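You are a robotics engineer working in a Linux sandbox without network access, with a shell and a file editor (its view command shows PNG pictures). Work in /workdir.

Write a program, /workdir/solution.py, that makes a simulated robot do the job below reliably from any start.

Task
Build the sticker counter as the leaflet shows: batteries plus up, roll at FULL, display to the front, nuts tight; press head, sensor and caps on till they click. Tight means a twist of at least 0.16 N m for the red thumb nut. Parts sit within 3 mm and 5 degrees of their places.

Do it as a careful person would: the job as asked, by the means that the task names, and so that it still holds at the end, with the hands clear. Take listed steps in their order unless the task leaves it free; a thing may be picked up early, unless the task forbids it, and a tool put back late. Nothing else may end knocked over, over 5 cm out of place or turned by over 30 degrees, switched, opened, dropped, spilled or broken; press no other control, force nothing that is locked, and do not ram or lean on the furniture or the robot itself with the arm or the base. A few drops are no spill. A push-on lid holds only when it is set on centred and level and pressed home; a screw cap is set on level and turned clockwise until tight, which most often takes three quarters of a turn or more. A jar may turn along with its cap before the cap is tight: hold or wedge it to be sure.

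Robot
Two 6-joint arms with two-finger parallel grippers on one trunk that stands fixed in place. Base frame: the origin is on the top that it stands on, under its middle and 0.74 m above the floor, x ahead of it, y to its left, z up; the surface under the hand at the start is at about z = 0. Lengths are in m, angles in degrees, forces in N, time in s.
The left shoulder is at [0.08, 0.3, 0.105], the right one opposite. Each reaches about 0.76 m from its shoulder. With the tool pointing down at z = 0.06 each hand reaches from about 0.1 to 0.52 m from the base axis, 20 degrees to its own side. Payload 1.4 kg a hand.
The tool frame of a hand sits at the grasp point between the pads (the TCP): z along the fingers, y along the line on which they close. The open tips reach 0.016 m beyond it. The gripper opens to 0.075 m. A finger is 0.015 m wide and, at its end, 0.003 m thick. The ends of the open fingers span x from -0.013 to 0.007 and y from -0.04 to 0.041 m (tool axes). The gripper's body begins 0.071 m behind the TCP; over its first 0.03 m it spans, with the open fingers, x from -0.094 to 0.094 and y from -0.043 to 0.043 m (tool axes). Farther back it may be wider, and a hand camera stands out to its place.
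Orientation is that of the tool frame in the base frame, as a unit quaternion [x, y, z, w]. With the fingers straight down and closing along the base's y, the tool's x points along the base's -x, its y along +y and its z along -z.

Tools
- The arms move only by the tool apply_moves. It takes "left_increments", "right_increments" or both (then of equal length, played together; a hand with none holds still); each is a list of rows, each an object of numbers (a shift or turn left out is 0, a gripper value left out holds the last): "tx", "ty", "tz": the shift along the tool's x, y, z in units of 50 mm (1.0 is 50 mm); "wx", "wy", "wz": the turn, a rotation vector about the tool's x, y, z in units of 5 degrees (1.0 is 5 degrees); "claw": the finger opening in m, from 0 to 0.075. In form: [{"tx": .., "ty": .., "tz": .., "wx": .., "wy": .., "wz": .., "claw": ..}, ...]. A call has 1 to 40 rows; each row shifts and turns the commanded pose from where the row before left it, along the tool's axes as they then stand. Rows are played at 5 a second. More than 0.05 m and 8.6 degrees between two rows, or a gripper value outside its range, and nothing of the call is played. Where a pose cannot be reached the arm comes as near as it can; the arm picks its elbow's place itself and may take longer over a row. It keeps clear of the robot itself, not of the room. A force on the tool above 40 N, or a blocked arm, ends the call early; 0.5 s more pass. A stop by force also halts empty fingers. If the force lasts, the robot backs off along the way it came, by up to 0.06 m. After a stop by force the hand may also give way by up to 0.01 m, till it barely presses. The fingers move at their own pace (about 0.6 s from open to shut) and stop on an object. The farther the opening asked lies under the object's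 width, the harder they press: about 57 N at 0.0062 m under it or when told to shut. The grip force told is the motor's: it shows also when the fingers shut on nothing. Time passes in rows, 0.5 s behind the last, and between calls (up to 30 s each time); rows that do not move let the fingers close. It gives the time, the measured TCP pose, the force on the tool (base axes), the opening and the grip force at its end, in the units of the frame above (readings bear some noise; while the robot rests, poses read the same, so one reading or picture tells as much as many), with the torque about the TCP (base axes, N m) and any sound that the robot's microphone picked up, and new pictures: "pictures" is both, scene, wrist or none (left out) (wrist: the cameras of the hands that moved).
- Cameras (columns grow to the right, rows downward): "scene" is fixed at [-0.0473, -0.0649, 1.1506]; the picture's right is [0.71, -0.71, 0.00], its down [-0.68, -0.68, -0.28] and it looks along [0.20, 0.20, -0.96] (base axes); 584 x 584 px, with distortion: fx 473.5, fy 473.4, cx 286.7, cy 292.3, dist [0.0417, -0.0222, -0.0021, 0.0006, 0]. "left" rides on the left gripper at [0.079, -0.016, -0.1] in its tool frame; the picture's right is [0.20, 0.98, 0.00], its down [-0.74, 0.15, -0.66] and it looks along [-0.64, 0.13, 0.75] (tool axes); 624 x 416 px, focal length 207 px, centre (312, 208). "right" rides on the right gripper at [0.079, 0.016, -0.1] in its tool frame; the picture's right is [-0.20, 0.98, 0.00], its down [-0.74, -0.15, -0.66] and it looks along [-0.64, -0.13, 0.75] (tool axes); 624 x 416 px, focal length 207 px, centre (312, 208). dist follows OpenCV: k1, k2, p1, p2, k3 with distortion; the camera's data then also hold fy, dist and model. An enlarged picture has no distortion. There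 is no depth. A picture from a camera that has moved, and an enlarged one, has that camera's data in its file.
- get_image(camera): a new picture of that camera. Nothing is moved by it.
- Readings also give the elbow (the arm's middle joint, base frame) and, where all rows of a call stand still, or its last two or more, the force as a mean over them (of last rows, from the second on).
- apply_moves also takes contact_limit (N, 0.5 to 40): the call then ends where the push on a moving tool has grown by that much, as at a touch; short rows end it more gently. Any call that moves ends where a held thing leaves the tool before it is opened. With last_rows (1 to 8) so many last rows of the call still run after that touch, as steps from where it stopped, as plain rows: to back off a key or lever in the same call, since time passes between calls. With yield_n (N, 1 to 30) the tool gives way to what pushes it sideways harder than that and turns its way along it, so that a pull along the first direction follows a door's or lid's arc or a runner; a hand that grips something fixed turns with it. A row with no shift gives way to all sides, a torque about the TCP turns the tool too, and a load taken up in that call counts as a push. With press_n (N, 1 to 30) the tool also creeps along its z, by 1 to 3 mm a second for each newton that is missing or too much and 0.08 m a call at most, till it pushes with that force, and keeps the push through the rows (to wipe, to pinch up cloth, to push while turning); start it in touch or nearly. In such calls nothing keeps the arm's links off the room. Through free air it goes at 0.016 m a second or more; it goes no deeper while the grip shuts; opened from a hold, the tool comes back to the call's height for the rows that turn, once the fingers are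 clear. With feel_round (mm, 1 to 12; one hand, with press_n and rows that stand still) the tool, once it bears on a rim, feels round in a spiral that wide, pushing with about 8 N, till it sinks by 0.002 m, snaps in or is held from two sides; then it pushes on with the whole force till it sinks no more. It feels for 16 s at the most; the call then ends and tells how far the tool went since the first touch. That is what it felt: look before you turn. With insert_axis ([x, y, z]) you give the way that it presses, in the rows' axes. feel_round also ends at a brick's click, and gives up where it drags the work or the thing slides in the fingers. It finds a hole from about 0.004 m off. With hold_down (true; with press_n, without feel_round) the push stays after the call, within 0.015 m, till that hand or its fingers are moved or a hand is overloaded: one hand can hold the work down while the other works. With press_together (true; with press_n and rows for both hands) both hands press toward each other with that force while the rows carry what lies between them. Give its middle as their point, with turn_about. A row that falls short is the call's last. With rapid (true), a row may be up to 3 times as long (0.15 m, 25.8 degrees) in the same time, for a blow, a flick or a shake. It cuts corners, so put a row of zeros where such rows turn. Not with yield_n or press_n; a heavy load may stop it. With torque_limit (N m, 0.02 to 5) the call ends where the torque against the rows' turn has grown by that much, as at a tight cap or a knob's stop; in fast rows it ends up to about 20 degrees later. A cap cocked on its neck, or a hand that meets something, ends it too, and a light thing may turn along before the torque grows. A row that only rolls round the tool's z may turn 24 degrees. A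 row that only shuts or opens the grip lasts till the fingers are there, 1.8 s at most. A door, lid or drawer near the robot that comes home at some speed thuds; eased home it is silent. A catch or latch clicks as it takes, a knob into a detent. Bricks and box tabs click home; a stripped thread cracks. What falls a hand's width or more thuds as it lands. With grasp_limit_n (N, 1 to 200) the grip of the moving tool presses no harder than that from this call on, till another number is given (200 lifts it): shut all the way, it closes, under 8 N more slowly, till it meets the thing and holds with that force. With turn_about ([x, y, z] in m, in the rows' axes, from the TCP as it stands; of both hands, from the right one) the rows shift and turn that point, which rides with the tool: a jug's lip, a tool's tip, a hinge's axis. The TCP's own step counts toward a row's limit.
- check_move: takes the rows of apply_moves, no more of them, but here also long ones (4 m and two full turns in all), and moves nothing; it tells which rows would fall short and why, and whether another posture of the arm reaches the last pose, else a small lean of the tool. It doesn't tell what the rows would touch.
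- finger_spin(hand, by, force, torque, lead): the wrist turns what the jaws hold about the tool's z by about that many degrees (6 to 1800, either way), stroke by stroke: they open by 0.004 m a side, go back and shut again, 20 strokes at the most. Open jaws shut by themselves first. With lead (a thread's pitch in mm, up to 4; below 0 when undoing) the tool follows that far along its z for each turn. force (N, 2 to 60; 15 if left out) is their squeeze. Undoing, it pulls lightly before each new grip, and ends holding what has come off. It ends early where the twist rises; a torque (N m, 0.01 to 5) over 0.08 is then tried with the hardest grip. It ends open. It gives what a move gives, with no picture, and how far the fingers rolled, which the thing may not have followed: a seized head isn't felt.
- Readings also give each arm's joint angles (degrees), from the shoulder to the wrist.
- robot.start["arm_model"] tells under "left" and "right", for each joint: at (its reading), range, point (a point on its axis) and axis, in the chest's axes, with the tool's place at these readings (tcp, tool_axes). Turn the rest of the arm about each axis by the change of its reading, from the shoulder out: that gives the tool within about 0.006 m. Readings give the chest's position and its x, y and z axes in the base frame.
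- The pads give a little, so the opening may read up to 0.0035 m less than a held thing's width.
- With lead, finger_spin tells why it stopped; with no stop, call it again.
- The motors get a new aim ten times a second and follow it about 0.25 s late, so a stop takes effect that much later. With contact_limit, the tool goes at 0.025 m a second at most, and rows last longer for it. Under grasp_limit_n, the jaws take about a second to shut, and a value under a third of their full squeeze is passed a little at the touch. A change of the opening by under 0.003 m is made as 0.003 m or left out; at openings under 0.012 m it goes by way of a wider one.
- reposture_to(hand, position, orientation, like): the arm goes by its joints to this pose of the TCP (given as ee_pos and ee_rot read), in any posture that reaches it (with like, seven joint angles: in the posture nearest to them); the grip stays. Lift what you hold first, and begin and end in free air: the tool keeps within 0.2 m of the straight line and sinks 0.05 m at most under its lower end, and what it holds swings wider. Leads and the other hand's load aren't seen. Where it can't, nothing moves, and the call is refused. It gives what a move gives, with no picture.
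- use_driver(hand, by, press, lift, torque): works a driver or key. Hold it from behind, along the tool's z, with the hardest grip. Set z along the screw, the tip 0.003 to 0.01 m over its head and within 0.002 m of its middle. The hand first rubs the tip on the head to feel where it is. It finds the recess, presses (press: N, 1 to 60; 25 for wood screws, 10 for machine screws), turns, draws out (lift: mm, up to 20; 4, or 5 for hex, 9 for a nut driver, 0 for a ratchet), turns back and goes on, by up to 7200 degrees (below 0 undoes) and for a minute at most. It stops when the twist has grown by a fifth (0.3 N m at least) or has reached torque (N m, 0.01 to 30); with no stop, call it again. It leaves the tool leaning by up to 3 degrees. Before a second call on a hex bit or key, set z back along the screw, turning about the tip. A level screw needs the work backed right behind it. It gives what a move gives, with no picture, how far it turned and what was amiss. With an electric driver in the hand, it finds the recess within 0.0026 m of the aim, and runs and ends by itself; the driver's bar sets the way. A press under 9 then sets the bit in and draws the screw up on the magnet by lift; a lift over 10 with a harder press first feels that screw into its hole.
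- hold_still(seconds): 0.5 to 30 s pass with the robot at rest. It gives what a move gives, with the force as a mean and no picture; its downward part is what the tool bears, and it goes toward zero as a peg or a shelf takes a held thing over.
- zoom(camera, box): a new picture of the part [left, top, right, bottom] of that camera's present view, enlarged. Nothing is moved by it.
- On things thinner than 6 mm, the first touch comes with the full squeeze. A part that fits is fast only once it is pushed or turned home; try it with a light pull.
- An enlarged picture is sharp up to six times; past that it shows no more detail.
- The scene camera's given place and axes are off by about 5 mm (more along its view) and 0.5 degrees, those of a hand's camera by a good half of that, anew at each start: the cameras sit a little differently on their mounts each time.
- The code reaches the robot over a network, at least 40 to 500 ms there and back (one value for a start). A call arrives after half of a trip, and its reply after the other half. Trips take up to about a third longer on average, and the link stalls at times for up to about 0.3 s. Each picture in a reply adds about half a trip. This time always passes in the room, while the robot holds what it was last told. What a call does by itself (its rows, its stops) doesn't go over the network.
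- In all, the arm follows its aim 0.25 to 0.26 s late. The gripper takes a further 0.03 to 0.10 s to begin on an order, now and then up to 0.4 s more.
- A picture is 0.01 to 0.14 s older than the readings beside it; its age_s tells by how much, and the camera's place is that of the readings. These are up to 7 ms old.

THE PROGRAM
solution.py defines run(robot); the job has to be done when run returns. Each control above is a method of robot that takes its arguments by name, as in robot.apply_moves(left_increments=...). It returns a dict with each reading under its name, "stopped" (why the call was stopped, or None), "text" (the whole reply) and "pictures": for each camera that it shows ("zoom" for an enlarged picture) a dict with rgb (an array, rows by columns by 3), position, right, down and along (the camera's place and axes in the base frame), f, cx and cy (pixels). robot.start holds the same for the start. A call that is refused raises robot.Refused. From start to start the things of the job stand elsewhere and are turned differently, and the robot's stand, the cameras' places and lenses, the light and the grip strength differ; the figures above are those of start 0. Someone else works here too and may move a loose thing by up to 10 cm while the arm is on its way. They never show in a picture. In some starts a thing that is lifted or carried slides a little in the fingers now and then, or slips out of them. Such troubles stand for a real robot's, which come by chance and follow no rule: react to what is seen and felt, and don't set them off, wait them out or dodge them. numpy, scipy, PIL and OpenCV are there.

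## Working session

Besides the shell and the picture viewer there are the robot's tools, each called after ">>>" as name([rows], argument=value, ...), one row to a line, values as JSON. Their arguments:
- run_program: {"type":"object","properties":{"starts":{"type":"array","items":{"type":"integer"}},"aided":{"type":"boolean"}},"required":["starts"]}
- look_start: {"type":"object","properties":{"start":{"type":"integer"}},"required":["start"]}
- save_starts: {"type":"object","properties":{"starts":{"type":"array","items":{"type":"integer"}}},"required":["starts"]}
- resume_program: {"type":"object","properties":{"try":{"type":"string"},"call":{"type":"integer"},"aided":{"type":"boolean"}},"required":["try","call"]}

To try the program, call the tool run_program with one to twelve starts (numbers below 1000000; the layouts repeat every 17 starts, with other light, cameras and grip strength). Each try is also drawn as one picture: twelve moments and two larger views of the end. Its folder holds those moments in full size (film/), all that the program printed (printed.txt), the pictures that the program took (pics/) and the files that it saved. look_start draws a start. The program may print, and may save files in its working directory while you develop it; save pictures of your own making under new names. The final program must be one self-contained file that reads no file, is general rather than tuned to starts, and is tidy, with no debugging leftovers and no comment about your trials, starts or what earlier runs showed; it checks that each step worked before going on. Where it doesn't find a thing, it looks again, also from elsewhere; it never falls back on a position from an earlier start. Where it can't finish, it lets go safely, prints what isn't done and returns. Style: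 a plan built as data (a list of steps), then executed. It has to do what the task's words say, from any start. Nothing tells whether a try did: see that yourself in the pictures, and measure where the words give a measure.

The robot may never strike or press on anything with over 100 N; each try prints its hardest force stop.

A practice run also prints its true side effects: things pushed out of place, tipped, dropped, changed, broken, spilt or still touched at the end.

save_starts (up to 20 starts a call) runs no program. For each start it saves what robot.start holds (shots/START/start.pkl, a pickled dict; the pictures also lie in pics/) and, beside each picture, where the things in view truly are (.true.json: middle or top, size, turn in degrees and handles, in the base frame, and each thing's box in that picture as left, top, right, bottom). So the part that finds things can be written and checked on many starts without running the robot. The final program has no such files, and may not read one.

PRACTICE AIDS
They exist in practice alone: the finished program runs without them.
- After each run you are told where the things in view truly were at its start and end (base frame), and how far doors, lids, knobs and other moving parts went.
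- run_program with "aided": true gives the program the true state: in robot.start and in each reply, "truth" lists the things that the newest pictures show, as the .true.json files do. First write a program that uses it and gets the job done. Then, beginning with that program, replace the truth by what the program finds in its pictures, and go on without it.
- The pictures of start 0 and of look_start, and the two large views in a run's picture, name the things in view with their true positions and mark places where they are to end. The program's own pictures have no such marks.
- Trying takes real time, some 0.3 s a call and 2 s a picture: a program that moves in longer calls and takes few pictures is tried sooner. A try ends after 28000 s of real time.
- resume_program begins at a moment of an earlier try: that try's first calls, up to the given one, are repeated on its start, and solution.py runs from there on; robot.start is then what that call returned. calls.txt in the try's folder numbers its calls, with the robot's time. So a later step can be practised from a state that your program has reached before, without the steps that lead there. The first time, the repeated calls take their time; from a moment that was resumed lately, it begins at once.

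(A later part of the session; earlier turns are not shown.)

```bash
cd /workdir; ls; wc -l src/*; cat mk.sh; cat rec.py; cat n.sh
```

```text
c1.py
c3.py
close_raw.pkl
d1.py
dev.py
ds.py
exp_head.py
fake0.py
geo2.py
geo5.py
kin.py
lib.py
m1.py
mk.sh
mont.py
n.sh
old
pics
rec.py
runs
shots
smoke.py
solution.py
src
start0
t.py
v
w1.py
x1.py
x2.py
  135 src/a_geom.py
  159 src/b_shapes.py
   78 src/c_models.py
  127 src/d_fit.py
  145 src/e_calib.py
  207 src/f_detect.py
  129 src/g_arm.py
  105 src/h_world.py
  155 src/i_plan.py
  183 src/j_eyes.py
  182 src/k_job.py
 1605 total
#!/bin/bash
# mk.sh [LAST [STATE]]: development build
cd /workdir; cat src/[a-y]_*.py rec.py > solution.py
echo "dev.LAST = ${1:-20}" >> solution.py
[ -n "$2" ] && echo "dev.STATE = '$2'" >> solution.py
python3 -c "import ast;ast.parse(open('solution.py').read())"

# ---- development recorder ----
import pickle as _pk, traceback as _tb, time as _time, resource as _res, os as _os
np.set_printoptions(precision=1, suppress=True, linewidth=200)
_LOG = []
_NOTES = []
def _strip(r):
    r = dict(r)
    if 'pictures' in r:
        r['pictures'] = {c: {k: v for k, v in p.items() if k != 'rgb'} for c, p in r['pictures'].items()}
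    return r
def note(*a):
    _NOTES.append('[%d] ' % (len(_LOG) + dev.offset) + ' '.join(('%.3g' % x) if isinstance(x, float) else str(x) for x in a))
class _Rec:
    def __init__(s, robot):
        s._r = robot; s.start = robot.start; s.Refused = robot.Refused
    def __getattr__(s, name):
        def call(**kw):
            try:
                r = getattr(s._r, name)(**kw)
            except s._r.Refused as e:
                _LOG.append((name, kw, 'REFUSED ' + str(e))); note('REFUSED', name, e); raise
            _LOG.append((name, kw, _strip(r)))
            return r
        return call
class _P(_pk.Pickler):
    def persistent_id(s, o):
        if isinstance(o, _Rec): return 'robot'
        if isinstance(o, type) and globals().get(o.__name__) is o and o.__module__ == __name__: return o.__name__
class dev:
    offset = 0; shown = 0; LAST = 20; STATE = None
    def show(view, things):
        im = np.ascontiguousarray(view.rgb.astype(np.uint8)[..., ::-1])
        for i, (m, T) in enumerate(things):
            for u in outline(m, T, view, 6, things[:i] + things[i + 1:]).uv: cv2.circle(im, tuple(np.round(u * 16).astype(int)), 12, [(255, 0, 255), (0, 255, 0), (255, 255, 0)][i % 3], -1, cv2.LINE_AA, 4)
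        dev.shown += 1; cv2.imwrite('s%04d_%03d.jpg' % (len(_LOG) + dev.offset, dev.shown), im[::-1, ::-1])
    def save(job, k):
        job.done = k; job.calls = len(_LOG) + dev.offset; room, job.world.room = job.world.room, None
        import gzip
        with gzip.open('state%02d.pkl' % k, 'wb', 1) as f: _P(f).dump(job)
        job.world.room = room; note('state', k, 'cpu %.0f mem %d' % (_time.process_time(), _res.getrusage(0).ru_maxrss / 1000))
    def load(path, robot):
        import gzip
        class U(_pk.Unpickler):
            def persistent_load(s, name): return robot if name == 'robot' else globals()[name]
        job = U(gzip.open(path, 'rb')).load(); job.world.chart(); return job
    def resume(robot):
        for path in (dev.STATE or '').split():
            job = dev.load('/workdir/' + path, robot)
            if all(norm(a.read[:3, 3] - robot.start[a.side + '_ee_pos']) < .002 for a in job.arms): dev.offset = job.calls; return job
        assert robot.start['t'] < 1, 'no state fits'
_run = run
def run(robot):
    try:
        _run(_Rec(robot))
    except Exception:
        note(_tb.format_exc()); print('CRASH', _tb.format_exc()[-70:])
    finally:
        _pk.dump((_strip(robot.start), _LOG), open('rec.pkl', 'wb'))
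        open('notes.txt', 'w').write('\n'.join(_NOTES) + '\n')
#!/bin/bash
# n.sh RUN FROM_PATTERN: notes, without the routine lines
sed -n "/${2:-state}/,\$p" runs/$1/notes.txt | grep -v "found\|route\|display\|^ \|^Trace\|^$" | sed "s/{'contact_limit': \(.\)}/cl\1/; s/np.float64//g; s/  */ /g; s/\[ /[/g" | grep -v "force on the tool changed\|settled\|state " | sed "s,.insert_axis.: [^]]*],,; s,\[[0-9. ]\{30\,\}\]$,," | cut -c1-${W:-210}
```

```bash
cd /workdir; cat src/a_geom.py src/b_shapes.py src/c_models.py
```

```text
"""Builds the sticker counter of the leaflet with a two-armed robot."""
import itertools
from collections import namedtuple

import cv2
import numpy as np
from scipy.ndimage import map_coordinates
from scipy.spatial import ConvexHull
from scipy.spatial.transform import Rotation

MM = 0.001
DEG = np.pi / 180
UP = np.array([0.0, 0.0, 1.0])
SIDE = {"left": 1, "right": -1}


# ---------------------------------------------------------------- poses

def rot(vector):
    return cv2.Rodrigues(np.asarray(vector, float))[0]


def pose(R=None, p=(0, 0, 0)):
    T = np.eye(4)
    T[:3, 3] = p
    if R is not None:
        T[:3, :3] = R
    return T


def upright(x, y, z=0.0, yaw=0.0):
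    return pose(rot(UP * yaw), (x, y, z))


def inv(T):
    return pose(T[:3, :3].T, -T[:3, :3].T @ T[:3, 3])


def put(T, points):
    return np.asarray(points, float) @ T[:3, :3].T + T[:3, 3]


def shifted(T, by):
    return pose(T[:3, :3], T[:3, 3] + by)


def twist(x):
    """The pose for a rotation vector x[:3] and a shift x[3:]."""
    return pose(rot(x[:3]), x[3:])


def untwist(T):
    return np.r_[Rotation.from_matrix(T[:3, :3]).as_rotvec(), T[:3, 3]]


def heading(T):
    return np.arctan2(T[1, 0], T[0, 0])


def wrap(angle, period=2 * np.pi):
    return (angle + period / 2) % period - period / 2


def norm(v):
    return np.linalg.norm(v, axis=-1)


def unit(v):
    return v / np.maximum(norm(v), 1e-12)[..., None]


def grid(*axes):
    return np.stack(np.meshgrid(*axes, indexing="ij"), -1).reshape(-1, len(axes))


def tool_rot(yaw, lean):
    """Fingers down and closing level; they lean forward along the heading yaw."""
    return rot(UP * yaw) @ rot([0, np.pi - lean, 0])


# ---------------------------------------------------------------- kinematics

JOINT_LOW = np.array([-148, -88, 2, -88, -88, -118]) * DEG
JOINT_HIGH = np.array([148, 118, 175, 88, 88, 118]) * DEG
JOINT_AXES = np.eye(3)[[2, 1, 1, 1, 2, 0]]
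LINKS = np.array([[0.02, 0, 0], [0, 0, 0.264], [0.245, 0, 0.06], [0.074, 0, 0], [0, 0, 0]])
FLANGE = pose(rot([0, np.pi / 2, 0])) @ pose(None, (0.044, 0, 0.1663))


def shoulder(side):
    return np.array([0.06, 0.3 * SIDE[side], 0.105])


def reach_to(X):
    """How far out points lie from the nearer shoulder."""
    return np.hypot(X[..., 0] - 0.06, abs(X[..., 1]) - 0.3)


def joint_frames(side, q):
    """The frames of the six joints and, last, of the tool."""
    frames, T = [], np.eye(4)
    for link, axis, angle in zip([shoulder(side), *LINKS], JOINT_AXES, q - [0, 0, np.pi / 2, 0, 0, 0]):
        T = T @ pose(rot(axis * angle), link)
        frames.append(T)
    return frames + [T @ FLANGE]


def forward(side, q):
    return joint_frames(side, q)[-1]


def inverse(side, T):
    """Joint angles (elbow up) for tool poses T[..., 4, 4]; NaN where out of reach."""
    x, y, z, p = (T[..., :3, k] for k in range(4))
    w = p - 0.1663 * z - 0.044 * x - shoulder(side)
    q1 = np.arctan2(w[..., 1], w[..., 0])
    out = np.stack([np.cos(q1), np.sin(q1), 0 * q1], -1)
    across = np.cross(UP, out)
    q5 = np.arcsin(np.clip((z * across).sum(-1), -1, 1))
    pitch = np.arctan2(-z[..., 2], (z * out).sum(-1))
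    q6 = np.arctan2((x * across).sum(-1), (y * across).sum(-1))
    r = np.hypot(w[..., 0], w[..., 1]) - 0.02 - 0.074 * np.cos(pitch)
    h = w[..., 2] + 0.074 * np.sin(pitch)
    d, upper, fore = np.hypot(r, h), 0.264, np.hypot(0.245, 0.06)
    with np.errstate(invalid="ignore"):
        q2 = np.arctan2(r, h) - np.arccos((upper**2 + d**2 - fore**2) / (2 * upper * d))
        q3 = np.pi - np.arccos((upper**2 + fore**2 - d**2) / (2 * upper * fore)) + np.arctan2(0.06, 0.245)
    return np.stack([q1, q2, q3, pitch + np.pi / 2 - q2 - q3, q5, q6], -1)


def joint_margin(q):
    """How far (rad) the joints are from their ends and the elbow from being straight."""
    gap = np.minimum(q - JOINT_LOW, JOINT_HIGH - q).min(-1)
    return np.nan_to_num(np.minimum(gap, (q[..., 2] - 35 * DEG) / 2), nan=-1.0)


# ---------------------------------------------------------------- shapes (given in mm)
# A model is a list of pieces.  A piece tells its edges and its skin as seen from an
# eye, the planes that bound it (for hiding) and its distance from points.

def spaced(a, b, step):
    n = max(2, int(norm(b - a) / step))
    return a + (b - a) * ((np.arange(n) + 0.5) / n)[:, None]


def circle(n):
    angle = np.arange(n) * 2 * np.pi / n
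    return np.c_[np.cos(angle), np.sin(angle), 0 * angle]


def along_line(a, b, normal, step):
    X = spaced(a, b, step)
    return X, np.tile(unit(b - a), (len(X), 1)), np.tile(normal, (len(X), 1))


class Piece:
    planes = None
    dark = False

    def edges(self, eye, step):
        return ()

    def skin(self, eye, step):
        return ()


class Ring(Piece):
    """The rim of a hole in a top face."""

    def __init__(self, r, z, x=0, y=0):
        self.centre, self.r = np.array([x, y, z]) * MM, r * MM

    def edges(self, eye, step):
        N = circle(int(np.clip(2 * np.pi * self.r / step, 10, 90)))
        yield self.centre + self.r * N, np.cross(UP, N), N


class Lathe(Piece):
    """A convex turned body.  Its profile runs up as (r, z) or, to name the stretch that ends there, (r, z, stuff)."""

    def __init__(self, *profile, x=0, y=0):
        self.axis, self.profile = np.array([x, y, 0]) * MM, np.array([point[:2] for point in profile]) * MM
        self.stuffs = [point[2] if len(point) > 2 else None for point in profile[1:]]
        self.normals = unit(np.diff(self.profile, axis=0))[:, ::-1] * [1, -1]
        low, (self.r, high) = self.profile[:, 1].min(), self.profile.max(0)
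        self.centre, self.half = self.axis + UP * (low + high) / 2, (high - low) / 2
        N = np.r_[circle(12), [UP, -UP]]
        self.planes = np.c_[N, N @ self.centre + np.r_[[0.9 * self.r] * 12, [self.half - 0.2 * MM] * 2]]

    def around(self, point, normals, eye, step):
        """Points round the body at a point of its profile, their radial directions and how squarely the eye sees them."""
        N = circle(int(np.clip(2 * np.pi * point[0] / step, 10, 90)))
        X = self.axis + point[0] * N + point[1] * UP
        return X, N, np.max([(unit(eye - X) * (out * N + up * UP)).sum(1) for out, up in normals], 0)

    def edges(self, eye, step):
        for k in range(1, len(self.normals)):
            X, N, facing = self.around(self.profile[k], self.normals[k - 1:k + 1], eye, step)
            yield X[facing > 0.03], np.cross(UP, N)[facing > 0.03], N[facing > 0.03]
        sight = eye - self.axis
        for (r, low), (r_high, high) in zip(self.profile, self.profile[1:]):
            if r == r_high and high - low > 2.5 * MM and norm(sight[:2]) > r:
                for k in (-1, 1):
                    n = rot(UP * k * np.arccos(r / norm(sight[:2]))) @ unit(sight * [1, 1, 0])
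                    yield along_line(self.axis + r * n + low * UP, self.axis + r * n + high * UP, n, step)

    def skin(self, eye, step):
        for a, b, normal, stuff in zip(self.profile, self.profile[1:], self.normals, self.stuffs):
            if stuff is not None:
                X, _, facing = map(np.concatenate, zip(*[self.around(p, [normal], eye, step) for p in spaced(a, b, step)]))
                yield stuff, X[facing > max(0.1, 0.6 * facing.max())]

    def distance(self, X):
        d = X - self.centre
        return gap_to_box(np.stack([norm(d[..., :2]) - self.r, abs(d[..., 2]) - self.half], -1))


def post(r, z0, z1, bevel=0, x=0, y=0):
    return Lathe((r, z0), (r, z1 - bevel), *[(r - bevel, z1)] * (bevel > 0), (0, z1), x=x, y=y)


def tube(r, height, bevel, bore, wall, end, hole):
    return Lathe((0, 0), (bore, 0, hole), (r, 0, end), (r, height - bevel, wall),
                 *[(r - bevel, height)] * (bevel > 0), (bore, height, end), (0, height, hole))


class Block(Piece):
    """A box whose edges are rounded with the radius soft; stuff names its sides and its top."""

    def __init__(self, sx, sy, z0, z1, x=0, y=0, soft=0, stuff=None, dark=False):
        self.centre, self.half = np.array([x, y, (z0 + z1) / 2]) * MM, np.array([sx, sy, z1 - z0]) * MM / 2
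        self.soft, self.stuff, self.dark = soft * MM, stuff, dark
        N = np.r_[np.eye(3), -np.eye(3)]
        self.planes = np.c_[N, N @ self.centre + np.tile(self.half, 2) - 0.2 * MM - 0.45 * self.soft]

    def edges(self, eye, step):
        E, half = np.eye(3), self.half - self.soft
        for k, a, b in itertools.product(range(3), (-1, 1), (-1, 1)):
            u, v = a * E[(k + 1) % 3], b * E[(k + 2) % 3]
            middle = self.centre + half * (u + v)
            sight = (eye - middle) * (1 - E[k])
            faces = int(sight @ u > self.soft) + int(sight @ v > self.soft)
            if faces == 0 or (faces == 2 and self.soft > 1.2 * MM):
                continue
            n = unit(np.cross(E[k], sight))
            n *= np.sign(n @ (u + v))
            middle = middle + self.soft * (0.7 * (u + v) if faces == 2 else n)
            yield along_line(middle - half[k] * E[k], middle + half[k] * E[k], n, step)

    def skin(self, eye, step):
        ticks = [spaced(np.array([-h]), np.array([h]), step)[:, 0] for h in self.half]
        facing = np.sign(eye - self.centre) * self.half
        for k in np.flatnonzero(abs(eye - self.centre) > self.half):
            yield self.stuff[int(k == 2)], self.centre + grid(*ticks[:k], [facing[k]], *ticks[k + 1:])

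    def distance(self, X):
        return gap_to_box(abs(X - self.centre) - self.half)


class Wire(Piece):
    """An outline given by its corners, with the direction in which the outside lies."""

    def __init__(self, corners, outward, dark=False):
        self.corners, self.outward, self.dark = np.array(corners) * MM, np.array(outward, float), dark
        self.centre = self.corners.mean(0)

    def edges(self, eye, step):
        for a, b in zip(self.corners, self.corners[1:]):
            yield along_line(a, b, self.outward, step)


class Hull(Piece):
    """A convex body that only hides things."""

    def __init__(self, corners):
        self.centre = np.mean(corners, 0) * MM
        planes = np.unique(np.round(ConvexHull(np.array(corners) * MM).equations, 6), axis=0)
        self.planes = planes * [1, 1, 1, -1]


def gap_to_box(excess):
    return norm(np.maximum(excess, 0)) + np.minimum(excess.max(-1), 0)


def hidden(model, eye, X):
    """Which of the points X the model hides from the eye."""
    out = np.zeros(len(X), bool)
    for piece in model:
        if piece.planes is not None:
            rate = (X - eye) @ piece.planes[:, :3].T
            t = (piece.planes[:, 3] - piece.planes[:, :3] @ eye) / np.where(abs(rate) < 1e-12, 1e-12, rate)
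            out |= np.where(rate < 0, t, 0).max(1).clip(0) < np.where(rate >= 0, t, 1).min(1).clip(None, 1)
    return out


# ---------------------------------------------------------------- the kit and the robot

SPINDLES = [(-85, 22), (85, 22)]
PINS = [(-62, -54), (58, -54), (116, -50)]
CELLS = [(-12, 42), (12, 42)]
HOLDER, SOCKET = (0, 42), (0, -54)

BASE = [Block(279.4, 149.1, 2.1, 20, soft=3.7, dark=True), Block(45.8, 21.9, 20, 45.6, *HOLDER), Block(28.6, 32.7, 20, 29.5, *SOCKET)]
BASE += [Ring(7.5, 45.6, *at) for at in CELLS]
BASE += [piece for at in SPINDLES for piece in (post(5, 20, 85.3, 0, *at), post(4, 85.3, 100, 1, *at))]
BASE += [piece for at in PINS for piece in (post(7, 20, 34, 0, *at), post(3, 34, 78, 1, *at))]


def finger_outline(width):
    half = width / 2 / MM
    return [Wire([(x, k * (half + y), z) for x, y, z in corners], np.multiply(outward, (1, k, 1)), dark=True)
            for k in (-1, 1) for corners, outward in (
                ([(6.15, 2.8, 16.07), (6.34, 7.7, -11.8), (6.5, 21.25, -44.45)], (0, 1, 0)),
                ([(6.33, 0, 15.45), (-4.68, 0, 15.57), (-17.37, 0.05, 1.7), (-36.6, 1.35, -19.5)], (0, -1, 0)))]


def hand_screen(width):
    """What of the hand hides the view of its own camera."""
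    half = width / 2 / MM
    tip = [(7, -0.6, 16.8), (7, 3.5, 16.8), (-5.5, -0.6, 16.8), (-5.5, 3.5, 16.8)]
    waist = [(7, -0.6, -12), (7, 8.5, -12), (-31, -0.6, -12), (-31, 8.5, -12)]
    root = [(8, -0.6, -72), (8, 34, -72), (-86, -0.6, -72), (-86, 34, -72)]
    return [Hull([(x, k * (half + y), z) for x, y, z in corners])
            for k in (-1, 1) for corners in (tip + waist, waist + root)] + [Block(110, 120, -200, -62, x=-42)]


def hand_points(width):
    """Points all over the hand, its camera and the wrist."""
    depths = [16, 11, 5, -2, -10, -19, -29, -40, -49, -60]
    backs = np.interp(depths, [-49, -40, -19.5, 2, 16], [-95, -60, -37, -17.4, -4.7])
    thicks = np.interp(depths, [-60, -49, -40, -12, 16], [35, 29, 20, 7.7, 2.8])
    fingers = [grid(np.linspace(back, 6.5, 3 + int(-back / 10)), k * (width / 2 / MM + np.linspace(0, thick, 2 + int(thick / 15))), [z])
               for z, back, thick in zip(depths, backs, thicks) for k in (-1, 1)]
    return MM * np.concatenate(fingers + [
        grid(np.linspace(-94, 20, 10), np.linspace(-55, 55, 9), [-71]),
        grid([-94, -37, 20], [-55, 0, 55], [-110, -150]), grid([-125, -10], [-40, 40], [-190, -240]),
        grid([40, 60, 78, 96], [-36, -12, 12, 36], [-84, -115])])


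IDLE_HAND = [Block(90, 100, -71, 18, x=-35), Block(225, 115, -260, -71, x=-13)]
STAND = [post(55, 0, 600)] + [piece for y in (-300, 300) for piece in (Block(75, 205, 0, 8, 60, y), post(55, 0, 170, 0, 60, y))]

Kind = namedtuple("Kind", "count model height radius")
KINDS = {
    "battery": Kind(2, [Lathe((0, 0), (7, 0), (7, 34.5, "green"), (7, 48, "gold"), (6.4, 48.6), (0, 48.6)),
                        Lathe((0, 48.6), (2.7, 48.6), (2.7, 50), (0, 50))], 50, 7),
    "sensor": Kind(1, [Block(22, 26, 0, 54, soft=0.4, stuff=("yellow", "yellow")),
                       *[Wire([(11, y, 15), (11, y, 54), (-11, y, 54), (-11, y, 15)], (0, y, 0)) for y in (-2, 2)]], 54, 17),
    "head": Kind(1, [Block(54.8, 31, 0, 62, soft=0.6, stuff=("side", "grey"))], 62, 32),
    "bush": Kind(2, [tube(14, 12, 0.5, 5.35, "gold", "gold", "hole")], 12, 14),
    "platter": Kind(2, [Lathe((0, 0), (45, 0, "orange"), (45, 3.6), (44.6, 4), (0, 4, "orange")),
                        Lathe((0, 4), (12.25, 4), (12.25, 34, "orange"), (10.25, 36), (5.2, 36, "orange"), (0, 36, "hole"))], 36, 45),
    "roll": Kind(1, [tube(28.95, 34, 0, 12.65, "print", "cream", "hole"), Ring(14.5, 34)], 34, 29),
    "core": Kind(1, [tube(15.85, 34, 0, 12.7, "brown", "brown", "hole")], 34, 16),
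    "flange": Kind(2, [Lathe((0, 0), (42, 0, "clear"), (42, 3), (0, 3, "clear")),
                       Lathe((0, 3), (11.9, 3), (11.9, 14.8, "blue"), (5.2, 14.8, "blue"), (0, 14.8, "hole"))], 15, 42),
    "nut": Kind(2, [Lathe((0, 1.2), (13.45, 1.2, "red"), (13.45, 12.2, "red"), (0, 12.2, "red")),
                    Lathe((6.9, 12.2), (6.9, 13), (4.2, 13, "gold"), (0, 13, "hole"))], 13, 14),
    "roller": Kind(3, [tube(9, 36, 0.5, 3.3, "shade", "white", "bore")], 36, 9),
    "cap": Kind(3, [Lathe((0, 0), (7.4, 0, "black"), (7.4, 11.2, "black"), (0, 11.2, "black"))], 12, 7.5),
}

BOXES = ("head", "sensor")

# How a part is held: its width (mm; a box has two), the height of the fingertips over its foot (mm), the squeeze (N).
Grasp = namedtuple("Grasp", "widths tip force")
GRASPS = {
    "battery": Grasp((14,), 31, 30), "sensor": Grasp((26, 22), 32, 60), "head": Grasp((31, 55), 38, 60),
    "bush": Grasp((28,), 3, 30), "platter": Grasp((24.5,), 16, 40), "roll": Grasp((58,), 14, 25),
    "core": Grasp((32,), 16, 12), "flange": Grasp((24,), 5.5, 40), "nut": Grasp((27,), 3, 30),
    "roller": Grasp((18,), 18, 25), "cap": Grasp((15,), 2.5, 40),
}
```

```bash
cd /workdir; cat src/d_fit.py src/e_calib.py
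```

```text
# ---------------------------------------------------------------- fitting models to pictures

class View:
    """A picture with its camera pose T and the things (model, pose) that screen it."""

    def __init__(self, picture):
        self.rgb = np.ascontiguousarray(picture["rgb"], np.uint8)
        u, _, vt = np.linalg.svd(np.array([picture["right"], picture["down"], picture["along"]]).T)
        self.T = self.told = pose(u @ vt, picture["position"])
        self.f, self.middle = picture["f"], np.array([picture["cx"], picture["cy"]]) - 0.5
        self.size = np.array(self.rgb.shape[1::-1])
        self.screens = []
        self.memo = {}

    def pixels(self, X):
        """Pixels of points in the camera's frame."""
        return self.middle + self.f * X[..., :2] / np.maximum(X[..., 2:], 1e-3)

    def project(self, X):
        return self.pixels(put(inv(self.T), X))

    def inside(self, uv, border=0):
        return ((uv >= border) & (uv <= self.size - 1 - border)).all(-1)

    def on_level(self, uv, z):
        """Where the rays through pixels meet the level z (far off, if they rise)."""
        rays = np.concatenate([(uv - self.middle) / self.f, np.ones_like(uv[..., :1])], -1) @ self.T[:3, :3].T
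        return self.T[:3, 3] + rays * ((z - self.T[2, 3]) / np.minimum(rays[..., 2:], -1e-3))

    def sample(self, uv, image=None):
        uv = uv.astype(np.float32)
        return cv2.remap(self.rgb if image is None else image, uv[..., 0], uv[..., 1],
                         cv2.INTER_LINEAR, borderMode=cv2.BORDER_REPLICATE).astype(np.float32)

    def shows(self, X, others=()):
        """Which points are in the picture and not screened."""
        Xc = put(inv(self.T), X)
        ok = (Xc[:, 2] > 0.02) & self.inside(self.pixels(Xc), 4)
        for model, T in [(m, self.T @ C) for m, C in self.screens] + list(others):
            M = inv(T)
            ok[ok] = ~hidden(model, put(M, self.T[:3, 3]), put(M, X[ok]))
        return ok


Outline = namedtuple("Outline", "X uv normal piece")
Fit = namedtuple("Fit", "T info support count")


def outline(model, T, view, spacing=6, others=()):
    """The visible edge points of a model: in its frame, in the picture, and their outward normals."""
    C = inv(view.T) @ T
    eye = inv(C)[:3, 3]
    rows = [(*edge, np.full(len(edge[0]), k)) for k, piece in enumerate(model)
            for edge in piece.edges(eye, spacing * max(norm(piece.centre - eye), 0.05) / view.f)]
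    X, D, N, K = (np.concatenate(column) for column in zip(*rows))
    ok = view.shows(put(T, X), others) & ~hidden(model, eye, X)
    X, D, N, K = X[ok], D[ok], N[ok], K[ok]
    uv = view.pixels(put(C, X))
    normal = unit(view.pixels(put(C, X + 1e-4 * D)) - uv)[:, ::-1] * [-1, 1]
    normal *= np.sign(((view.pixels(put(C, X + 1e-4 * N)) - uv) * normal).sum(1) + 1e-12)[:, None]
    return Outline(X, uv, normal, K)


def edge_candidates(view, model, line, reach):
    """Offsets (px) of the colour steps across each edge point, and their weights."""
    steps = np.arange(-reach - 3, reach + 4.0)
    across = line.uv[:, None] + steps[None, :, None] * line.normal[:, None]
    sideways = (line.normal[:, ::-1] * [-1, 1])[:, None]
    P = sum(view.sample(across + k * sideways) for k in (-1.5, 0, 1.5)) / 3
    slope = norm((P[:, 3:-1] - P[:, 1:-3]) * 0.5 + (P[:, 4:] - P[:, :-4]) * 0.25)
    a, b, c = slope[:, :-2], slope[:, 1:-1], slope[:, 2:]
    offset = steps[3:-3] + np.clip(0.5 * (a - c) / np.minimum(a - 2 * b + c, -1e-6), -0.5, 0.5)
    weight = np.clip((b / (P[:, 3:-3].mean(2) + 30) - 0.05) / 0.25, 0, 1) * (b >= a) * (b > c)
    inner, outer = P[:, :-6].mean(2), P[:, 6:].mean(2)
    dark = np.array([model[k].dark for k in line.piece])
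    weight[dark] *= 3 * ((outer > 1.3 * inner) & (inner < 130))[dark]
    return offset, weight


def fit_edges(model, T, views, prior, reaches=(12, 6, 3, 2), others=(), spacing=6):
    """Refines the pose T of a model; prior is the information on its twist about T."""
    T0, fit = T, Fit(T, 0 * prior, 0.0, 0)
    for reach in reaches:
        seen = []
        for view in views:
            line = outline(model, T, view, spacing, others)
            if len(line.X) > 3:
                width = int(reach * max(1, (view.f / 210) ** 0.7)) + 1
                seen.append((view, line, width, *edge_candidates(view, model, line, width)))
        for k in range(5 if seen else 0):
            info, pull, found = np.zeros((6, 6)), -prior @ untwist(inv(T0) @ T), []
            for view, line, width, offset, weight in seen:
                C = inv(view.T) @ T
                Xc = put(C, line.X)
                sigma = max(0.5 * width * 0.75**k, 0.6)
                miss = offset - ((view.pixels(Xc) - line.uv) * line.normal).sum(1)[:, None]
                share = weight * np.exp(-0.5 * (miss / sigma) ** 2)
                total = share.sum(1)
                rate = np.c_[line.normal, -(line.normal * Xc[:, :2]).sum(1) / Xc[:, 2]] @ C[:3, :3] * view.f / Xc[:, 2:]
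                J = np.c_[np.cross(line.X, rate), rate]
                found.append(total / (total + 0.15))
                W = found[-1] / (2.5 * sigma) ** 2
                info += J.T @ (J * W[:, None])
                pull += J.T @ (W * (share * miss).sum(1) / (total + 1e-9))
            T = T @ twist(np.linalg.solve(info + prior, pull))
            found = np.concatenate(found)
            fit = Fit(T, info, found.mean(), len(found))
    return fit


def best_outline(model, tries, view, blur=3):
    """Of the poses tries, the one at which the outline of a dark model fits best."""
    line = outline(model, tries[len(tries) // 2], view)
    if len(line.X) < 4:
        return tries[len(tries) // 2]
    light = cv2.GaussianBlur(np.log(np.float32(view.rgb).mean(2) + 20), (0, 0), blur)
    slope = np.dstack([cv2.Sobel(light, cv2.CV_32F, 1, 0), cv2.Sobel(light, cv2.CV_32F, 0, 1)]) * blur / 8
    C = inv(view.T) @ np.array(tries)
    uv = view.pixels(np.einsum("hij,nj->hni", C[:, :3, :3], line.X) + C[:, None, :3, 3])
    return tries[int(np.clip((view.sample(uv, slope) * line.normal).sum(2), -0.25, 0.25).mean(1).argmax())]


def spread(turn, shift):
    """Information matrix of a twist from its standard deviations (degrees, mm)."""
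    return np.diag(np.r_[np.broadcast_to(turn, 3) * DEG, np.broadcast_to(shift, 3) * MM] ** -2.0)


# ---------------------------------------------------------------- where the hands truly are

def adjoint(T):
    R = T[:3, :3]
    return np.block([[R, np.zeros((3, 3))], [np.cross(T[:3, 3], R.T).T, R]])


class Kinematics:
    """Turns the poses that an arm reads into true ones.

    x holds six joint offsets, the sag of three joints, a shift beyond the one that makes the
    tool's place right at the home pose, and a small turn of the tool.
    """

    SIGMA = np.r_[0.7, 0.7, 1.5, 3, 2, 3, 2, 4, 5, 1.5, 1.5, 1.5, 0.25, 0.25, 0.25] * np.repeat([DEG, MM, DEG], [9, 3, 3])

    def __init__(self, side, mount):
        self.side, self.told_mount, self.mount = side, mount, mount
        self.home = inverse(side, pose(tool_rot(0, 0), (0.4, 0.3 * SIDE[side], 0.135)))
        self.set(np.zeros(len(self.SIGMA)))

    def set(self, x):
        self.x, self.turn = x, pose(rot(x[12:]))
        drift = forward(self.side, self.home + self.offsets(self.home)) - forward(self.side, self.home)
        self.shift = x[9:12] - drift[:3, 3]

    @staticmethod
    def levers(q):
        """How far (m) the hand's weight hangs out from the three pitching joints."""
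        upper, fore, hand = (q[..., 1:k].sum(-1) for k in (2, 3, 4))
        wrist = 0.13 * np.sin(hand)
        elbow = wrist + 0.245 * np.sin(fore) - 0.06 * np.cos(fore)
        return np.stack([elbow + 0.264 * np.sin(upper), elbow, wrist], -1)

    def offsets(self, q):
        return self.x[:6] + (self.x[6:9] * (self.levers(q) - self.levers(self.home))) @ np.eye(6)[1:4]

    def pose_at(self, q):
        return shifted(forward(self.side, q + self.offsets(q)), self.shift) @ self.turn

    def true(self, read):
        return self.pose_at(inverse(self.side, read))

    def joints_for(self, true):
        q = inverse(self.side, pose(None, -self.shift) @ true @ inv(self.turn))
        return q - self.offsets(q - self.x[:6])

    def camera(self, view):
        return self.true(view.told @ inv(self.told_mount)) @ self.mount

    def camera_rates(self, view):
        """The camera's twist in the room for each entry of x."""
        def joint_twists(q):
            frames = [shifted(F, self.shift) for F in joint_frames(self.side, q + self.offsets(q))]
            return np.array([adjoint(F)[:, :3] @ axis for F, axis in zip(frames, JOINT_AXES)]).T, frames[-1]

        q = inverse(self.side, view.told @ inv(self.told_mount))
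        (joints, tool), (at_home, home) = joint_twists(q), joint_twists(self.home)
        drift = np.eye(6)[:, 3:] @ (adjoint(pose(None, -home[:3, 3])) @ at_home)[3:]
        sag = joints[:, 1:4] * (self.levers(q) - self.levers(self.home))
        return np.c_[joints - drift, sag, np.eye(6)[:, 3:], adjoint(tool)[:, :3]]


Sighting = namedtuple("Sighting", "kinematics view thing seen weight")


def sighting(kinematics, view, thing, fit, shape_error):
    """A fit kept for calibration: the thing's pose in the camera and the weight of its twist."""
    seen = inv(view.T) @ fit.T
    A = adjoint(inv(seen) @ inv(kinematics.mount))
    noise = np.linalg.inv(fit.info + spread(30, 100)) + A @ np.linalg.inv(spread(0.2, 0.6)) @ A.T
    return Sighting(kinematics, view, thing, seen, np.linalg.inv(noise + np.linalg.inv(shape_error)))


def adjust(sightings, rounds=6):
    """Fits the arms' errors and the places of the things (upright on the table) to all sightings."""
    arms = list(dict.fromkeys(s.kinematics for s in sightings))
    things = list(dict.fromkeys(s.thing for s in sightings))
    n, flat = len(Kinematics.SIGMA), [2, 3, 4]
    prior = np.r_[np.tile(Kinematics.SIGMA, len(arms)), np.tile([1, 0.1, 0.1], len(things))] ** -2.0
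    for k in range(rounds):
        info = np.diag(prior)
        pull = -prior * np.r_[np.ravel([a.x for a in arms]), np.zeros(3 * len(things))]
        cameras = {s.view: s.kinematics for s in sightings}
        cameras = {view: (arm.camera(view), arm.camera_rates(view)) for view, arm in cameras.items()}
        misses = []
        for s in sightings:
            camera, rates = cameras[s.view]
            miss = untwist(inv(s.thing.T) @ camera @ s.seen)
            J = np.c_[adjoint(inv(s.thing.T)) @ rates, -np.eye(6)[:, flat]]
            at = np.r_[n * arms.index(s.kinematics) + np.arange(n), n * len(arms) + 3 * things.index(s.thing) + np.arange(3)]
            misses.append(miss @ s.weight @ miss)
            W = s.weight / (1 + misses[-1] / max(12, 3000 / 4**k))
            info[np.ix_(at, at)] += J.T @ W @ J
            pull[at] -= J.T @ W @ miss
        step = np.linalg.solve(info, pull)
        for arm, x in zip(arms, step[:n * len(arms)].reshape(-1, n)):
            arm.set(arm.x + x)
        for thing, (turn, x, y) in zip(things, step[n * len(arms):].reshape(-1, 3)):
            thing.T = thing.T @ upright(x, y, 0, turn)
    return np.array(misses)


def fit_mount(kinematics, view, width):
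    """Finds where the camera sits on its hand from a picture of the open fingers."""
    model, camera = finger_outline(width), view.T
    view.T = kinematics.told_mount
    T = best_outline(model, [pose(None, p) for p in grid(*[np.arange(-9, 10) * MM] * 3)], view)
    A = adjoint(inv(kinematics.told_mount))
    fit = fit_edges(model, T, [view], A.T @ spread(0.2, 8) @ A, (4, 2, 1))
    view.T = camera
    kinematics.mount = inv(fit.T) @ kinematics.told_mount
    return fit.support


def guess_base(views):
    """The rough pose of the dark plate (up to a half turn) from uncalibrated views."""
    cell, corner = 5 * MM, np.array([0.0, -0.6])
    xs, ys = (corner[k] + cell * np.arange(n) for k, n in enumerate((130, 240)))
    X = grid(xs, ys, [0.015])
    dark, count = np.zeros(len(X)), np.full(len(X), 0.5)
    for view in views:
        ok = view.shows(X) & (norm(X - view.T[:3, 3]) < 2 * view.T[2, 3])
        if ok.sum() > 500:
            light = view.sample(view.project(X).reshape(len(xs), len(ys), 2)).mean(2).ravel()
            dark += ok * np.clip(4 * (0.62 - light / np.percentile(light[ok], 80)), -1, 1)
            count += ok
    dark, best = (dark / count).reshape(len(xs), len(ys)), (-np.inf, None)
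    ticks = cell * np.arange(-38, 39)
    for yaw in np.arange(0, 180, 3) * DEG:
        gap = BASE[0].distance(grid(ticks, ticks, [0.0]) @ rot(UP * yaw) * [1, 1, 0] + BASE[0].centre)
        kernel = (gap < 0) / (gap < 0).sum() - ((gap > 0) & (gap < 0.025)) / ((gap > 0) & (gap < 0.025)).sum()
        score = cv2.filter2D(dark, -1, kernel.reshape(len(ticks), -1), borderType=cv2.BORDER_CONSTANT)
        i, j = np.unravel_index(score.argmax(), score.shape)
        best = max(best, (score[i, j], upright(xs[i], ys[j], 0, yaw)), key=lambda b: b[0])
    return best[1]


def search_base(view, T):
    """Fits the base in a view whose camera may point several degrees off."""
    turns = grid(np.arange(-8, 9), np.arange(-8, 9), np.arange(-8, 9, 2)) * DEG
    T = best_outline(BASE[:1], [view.T @ pose(rot(w)) @ inv(view.T) @ T for w in turns], view)
    return fit_edges(BASE, T, [view], spread(4, 20))
```

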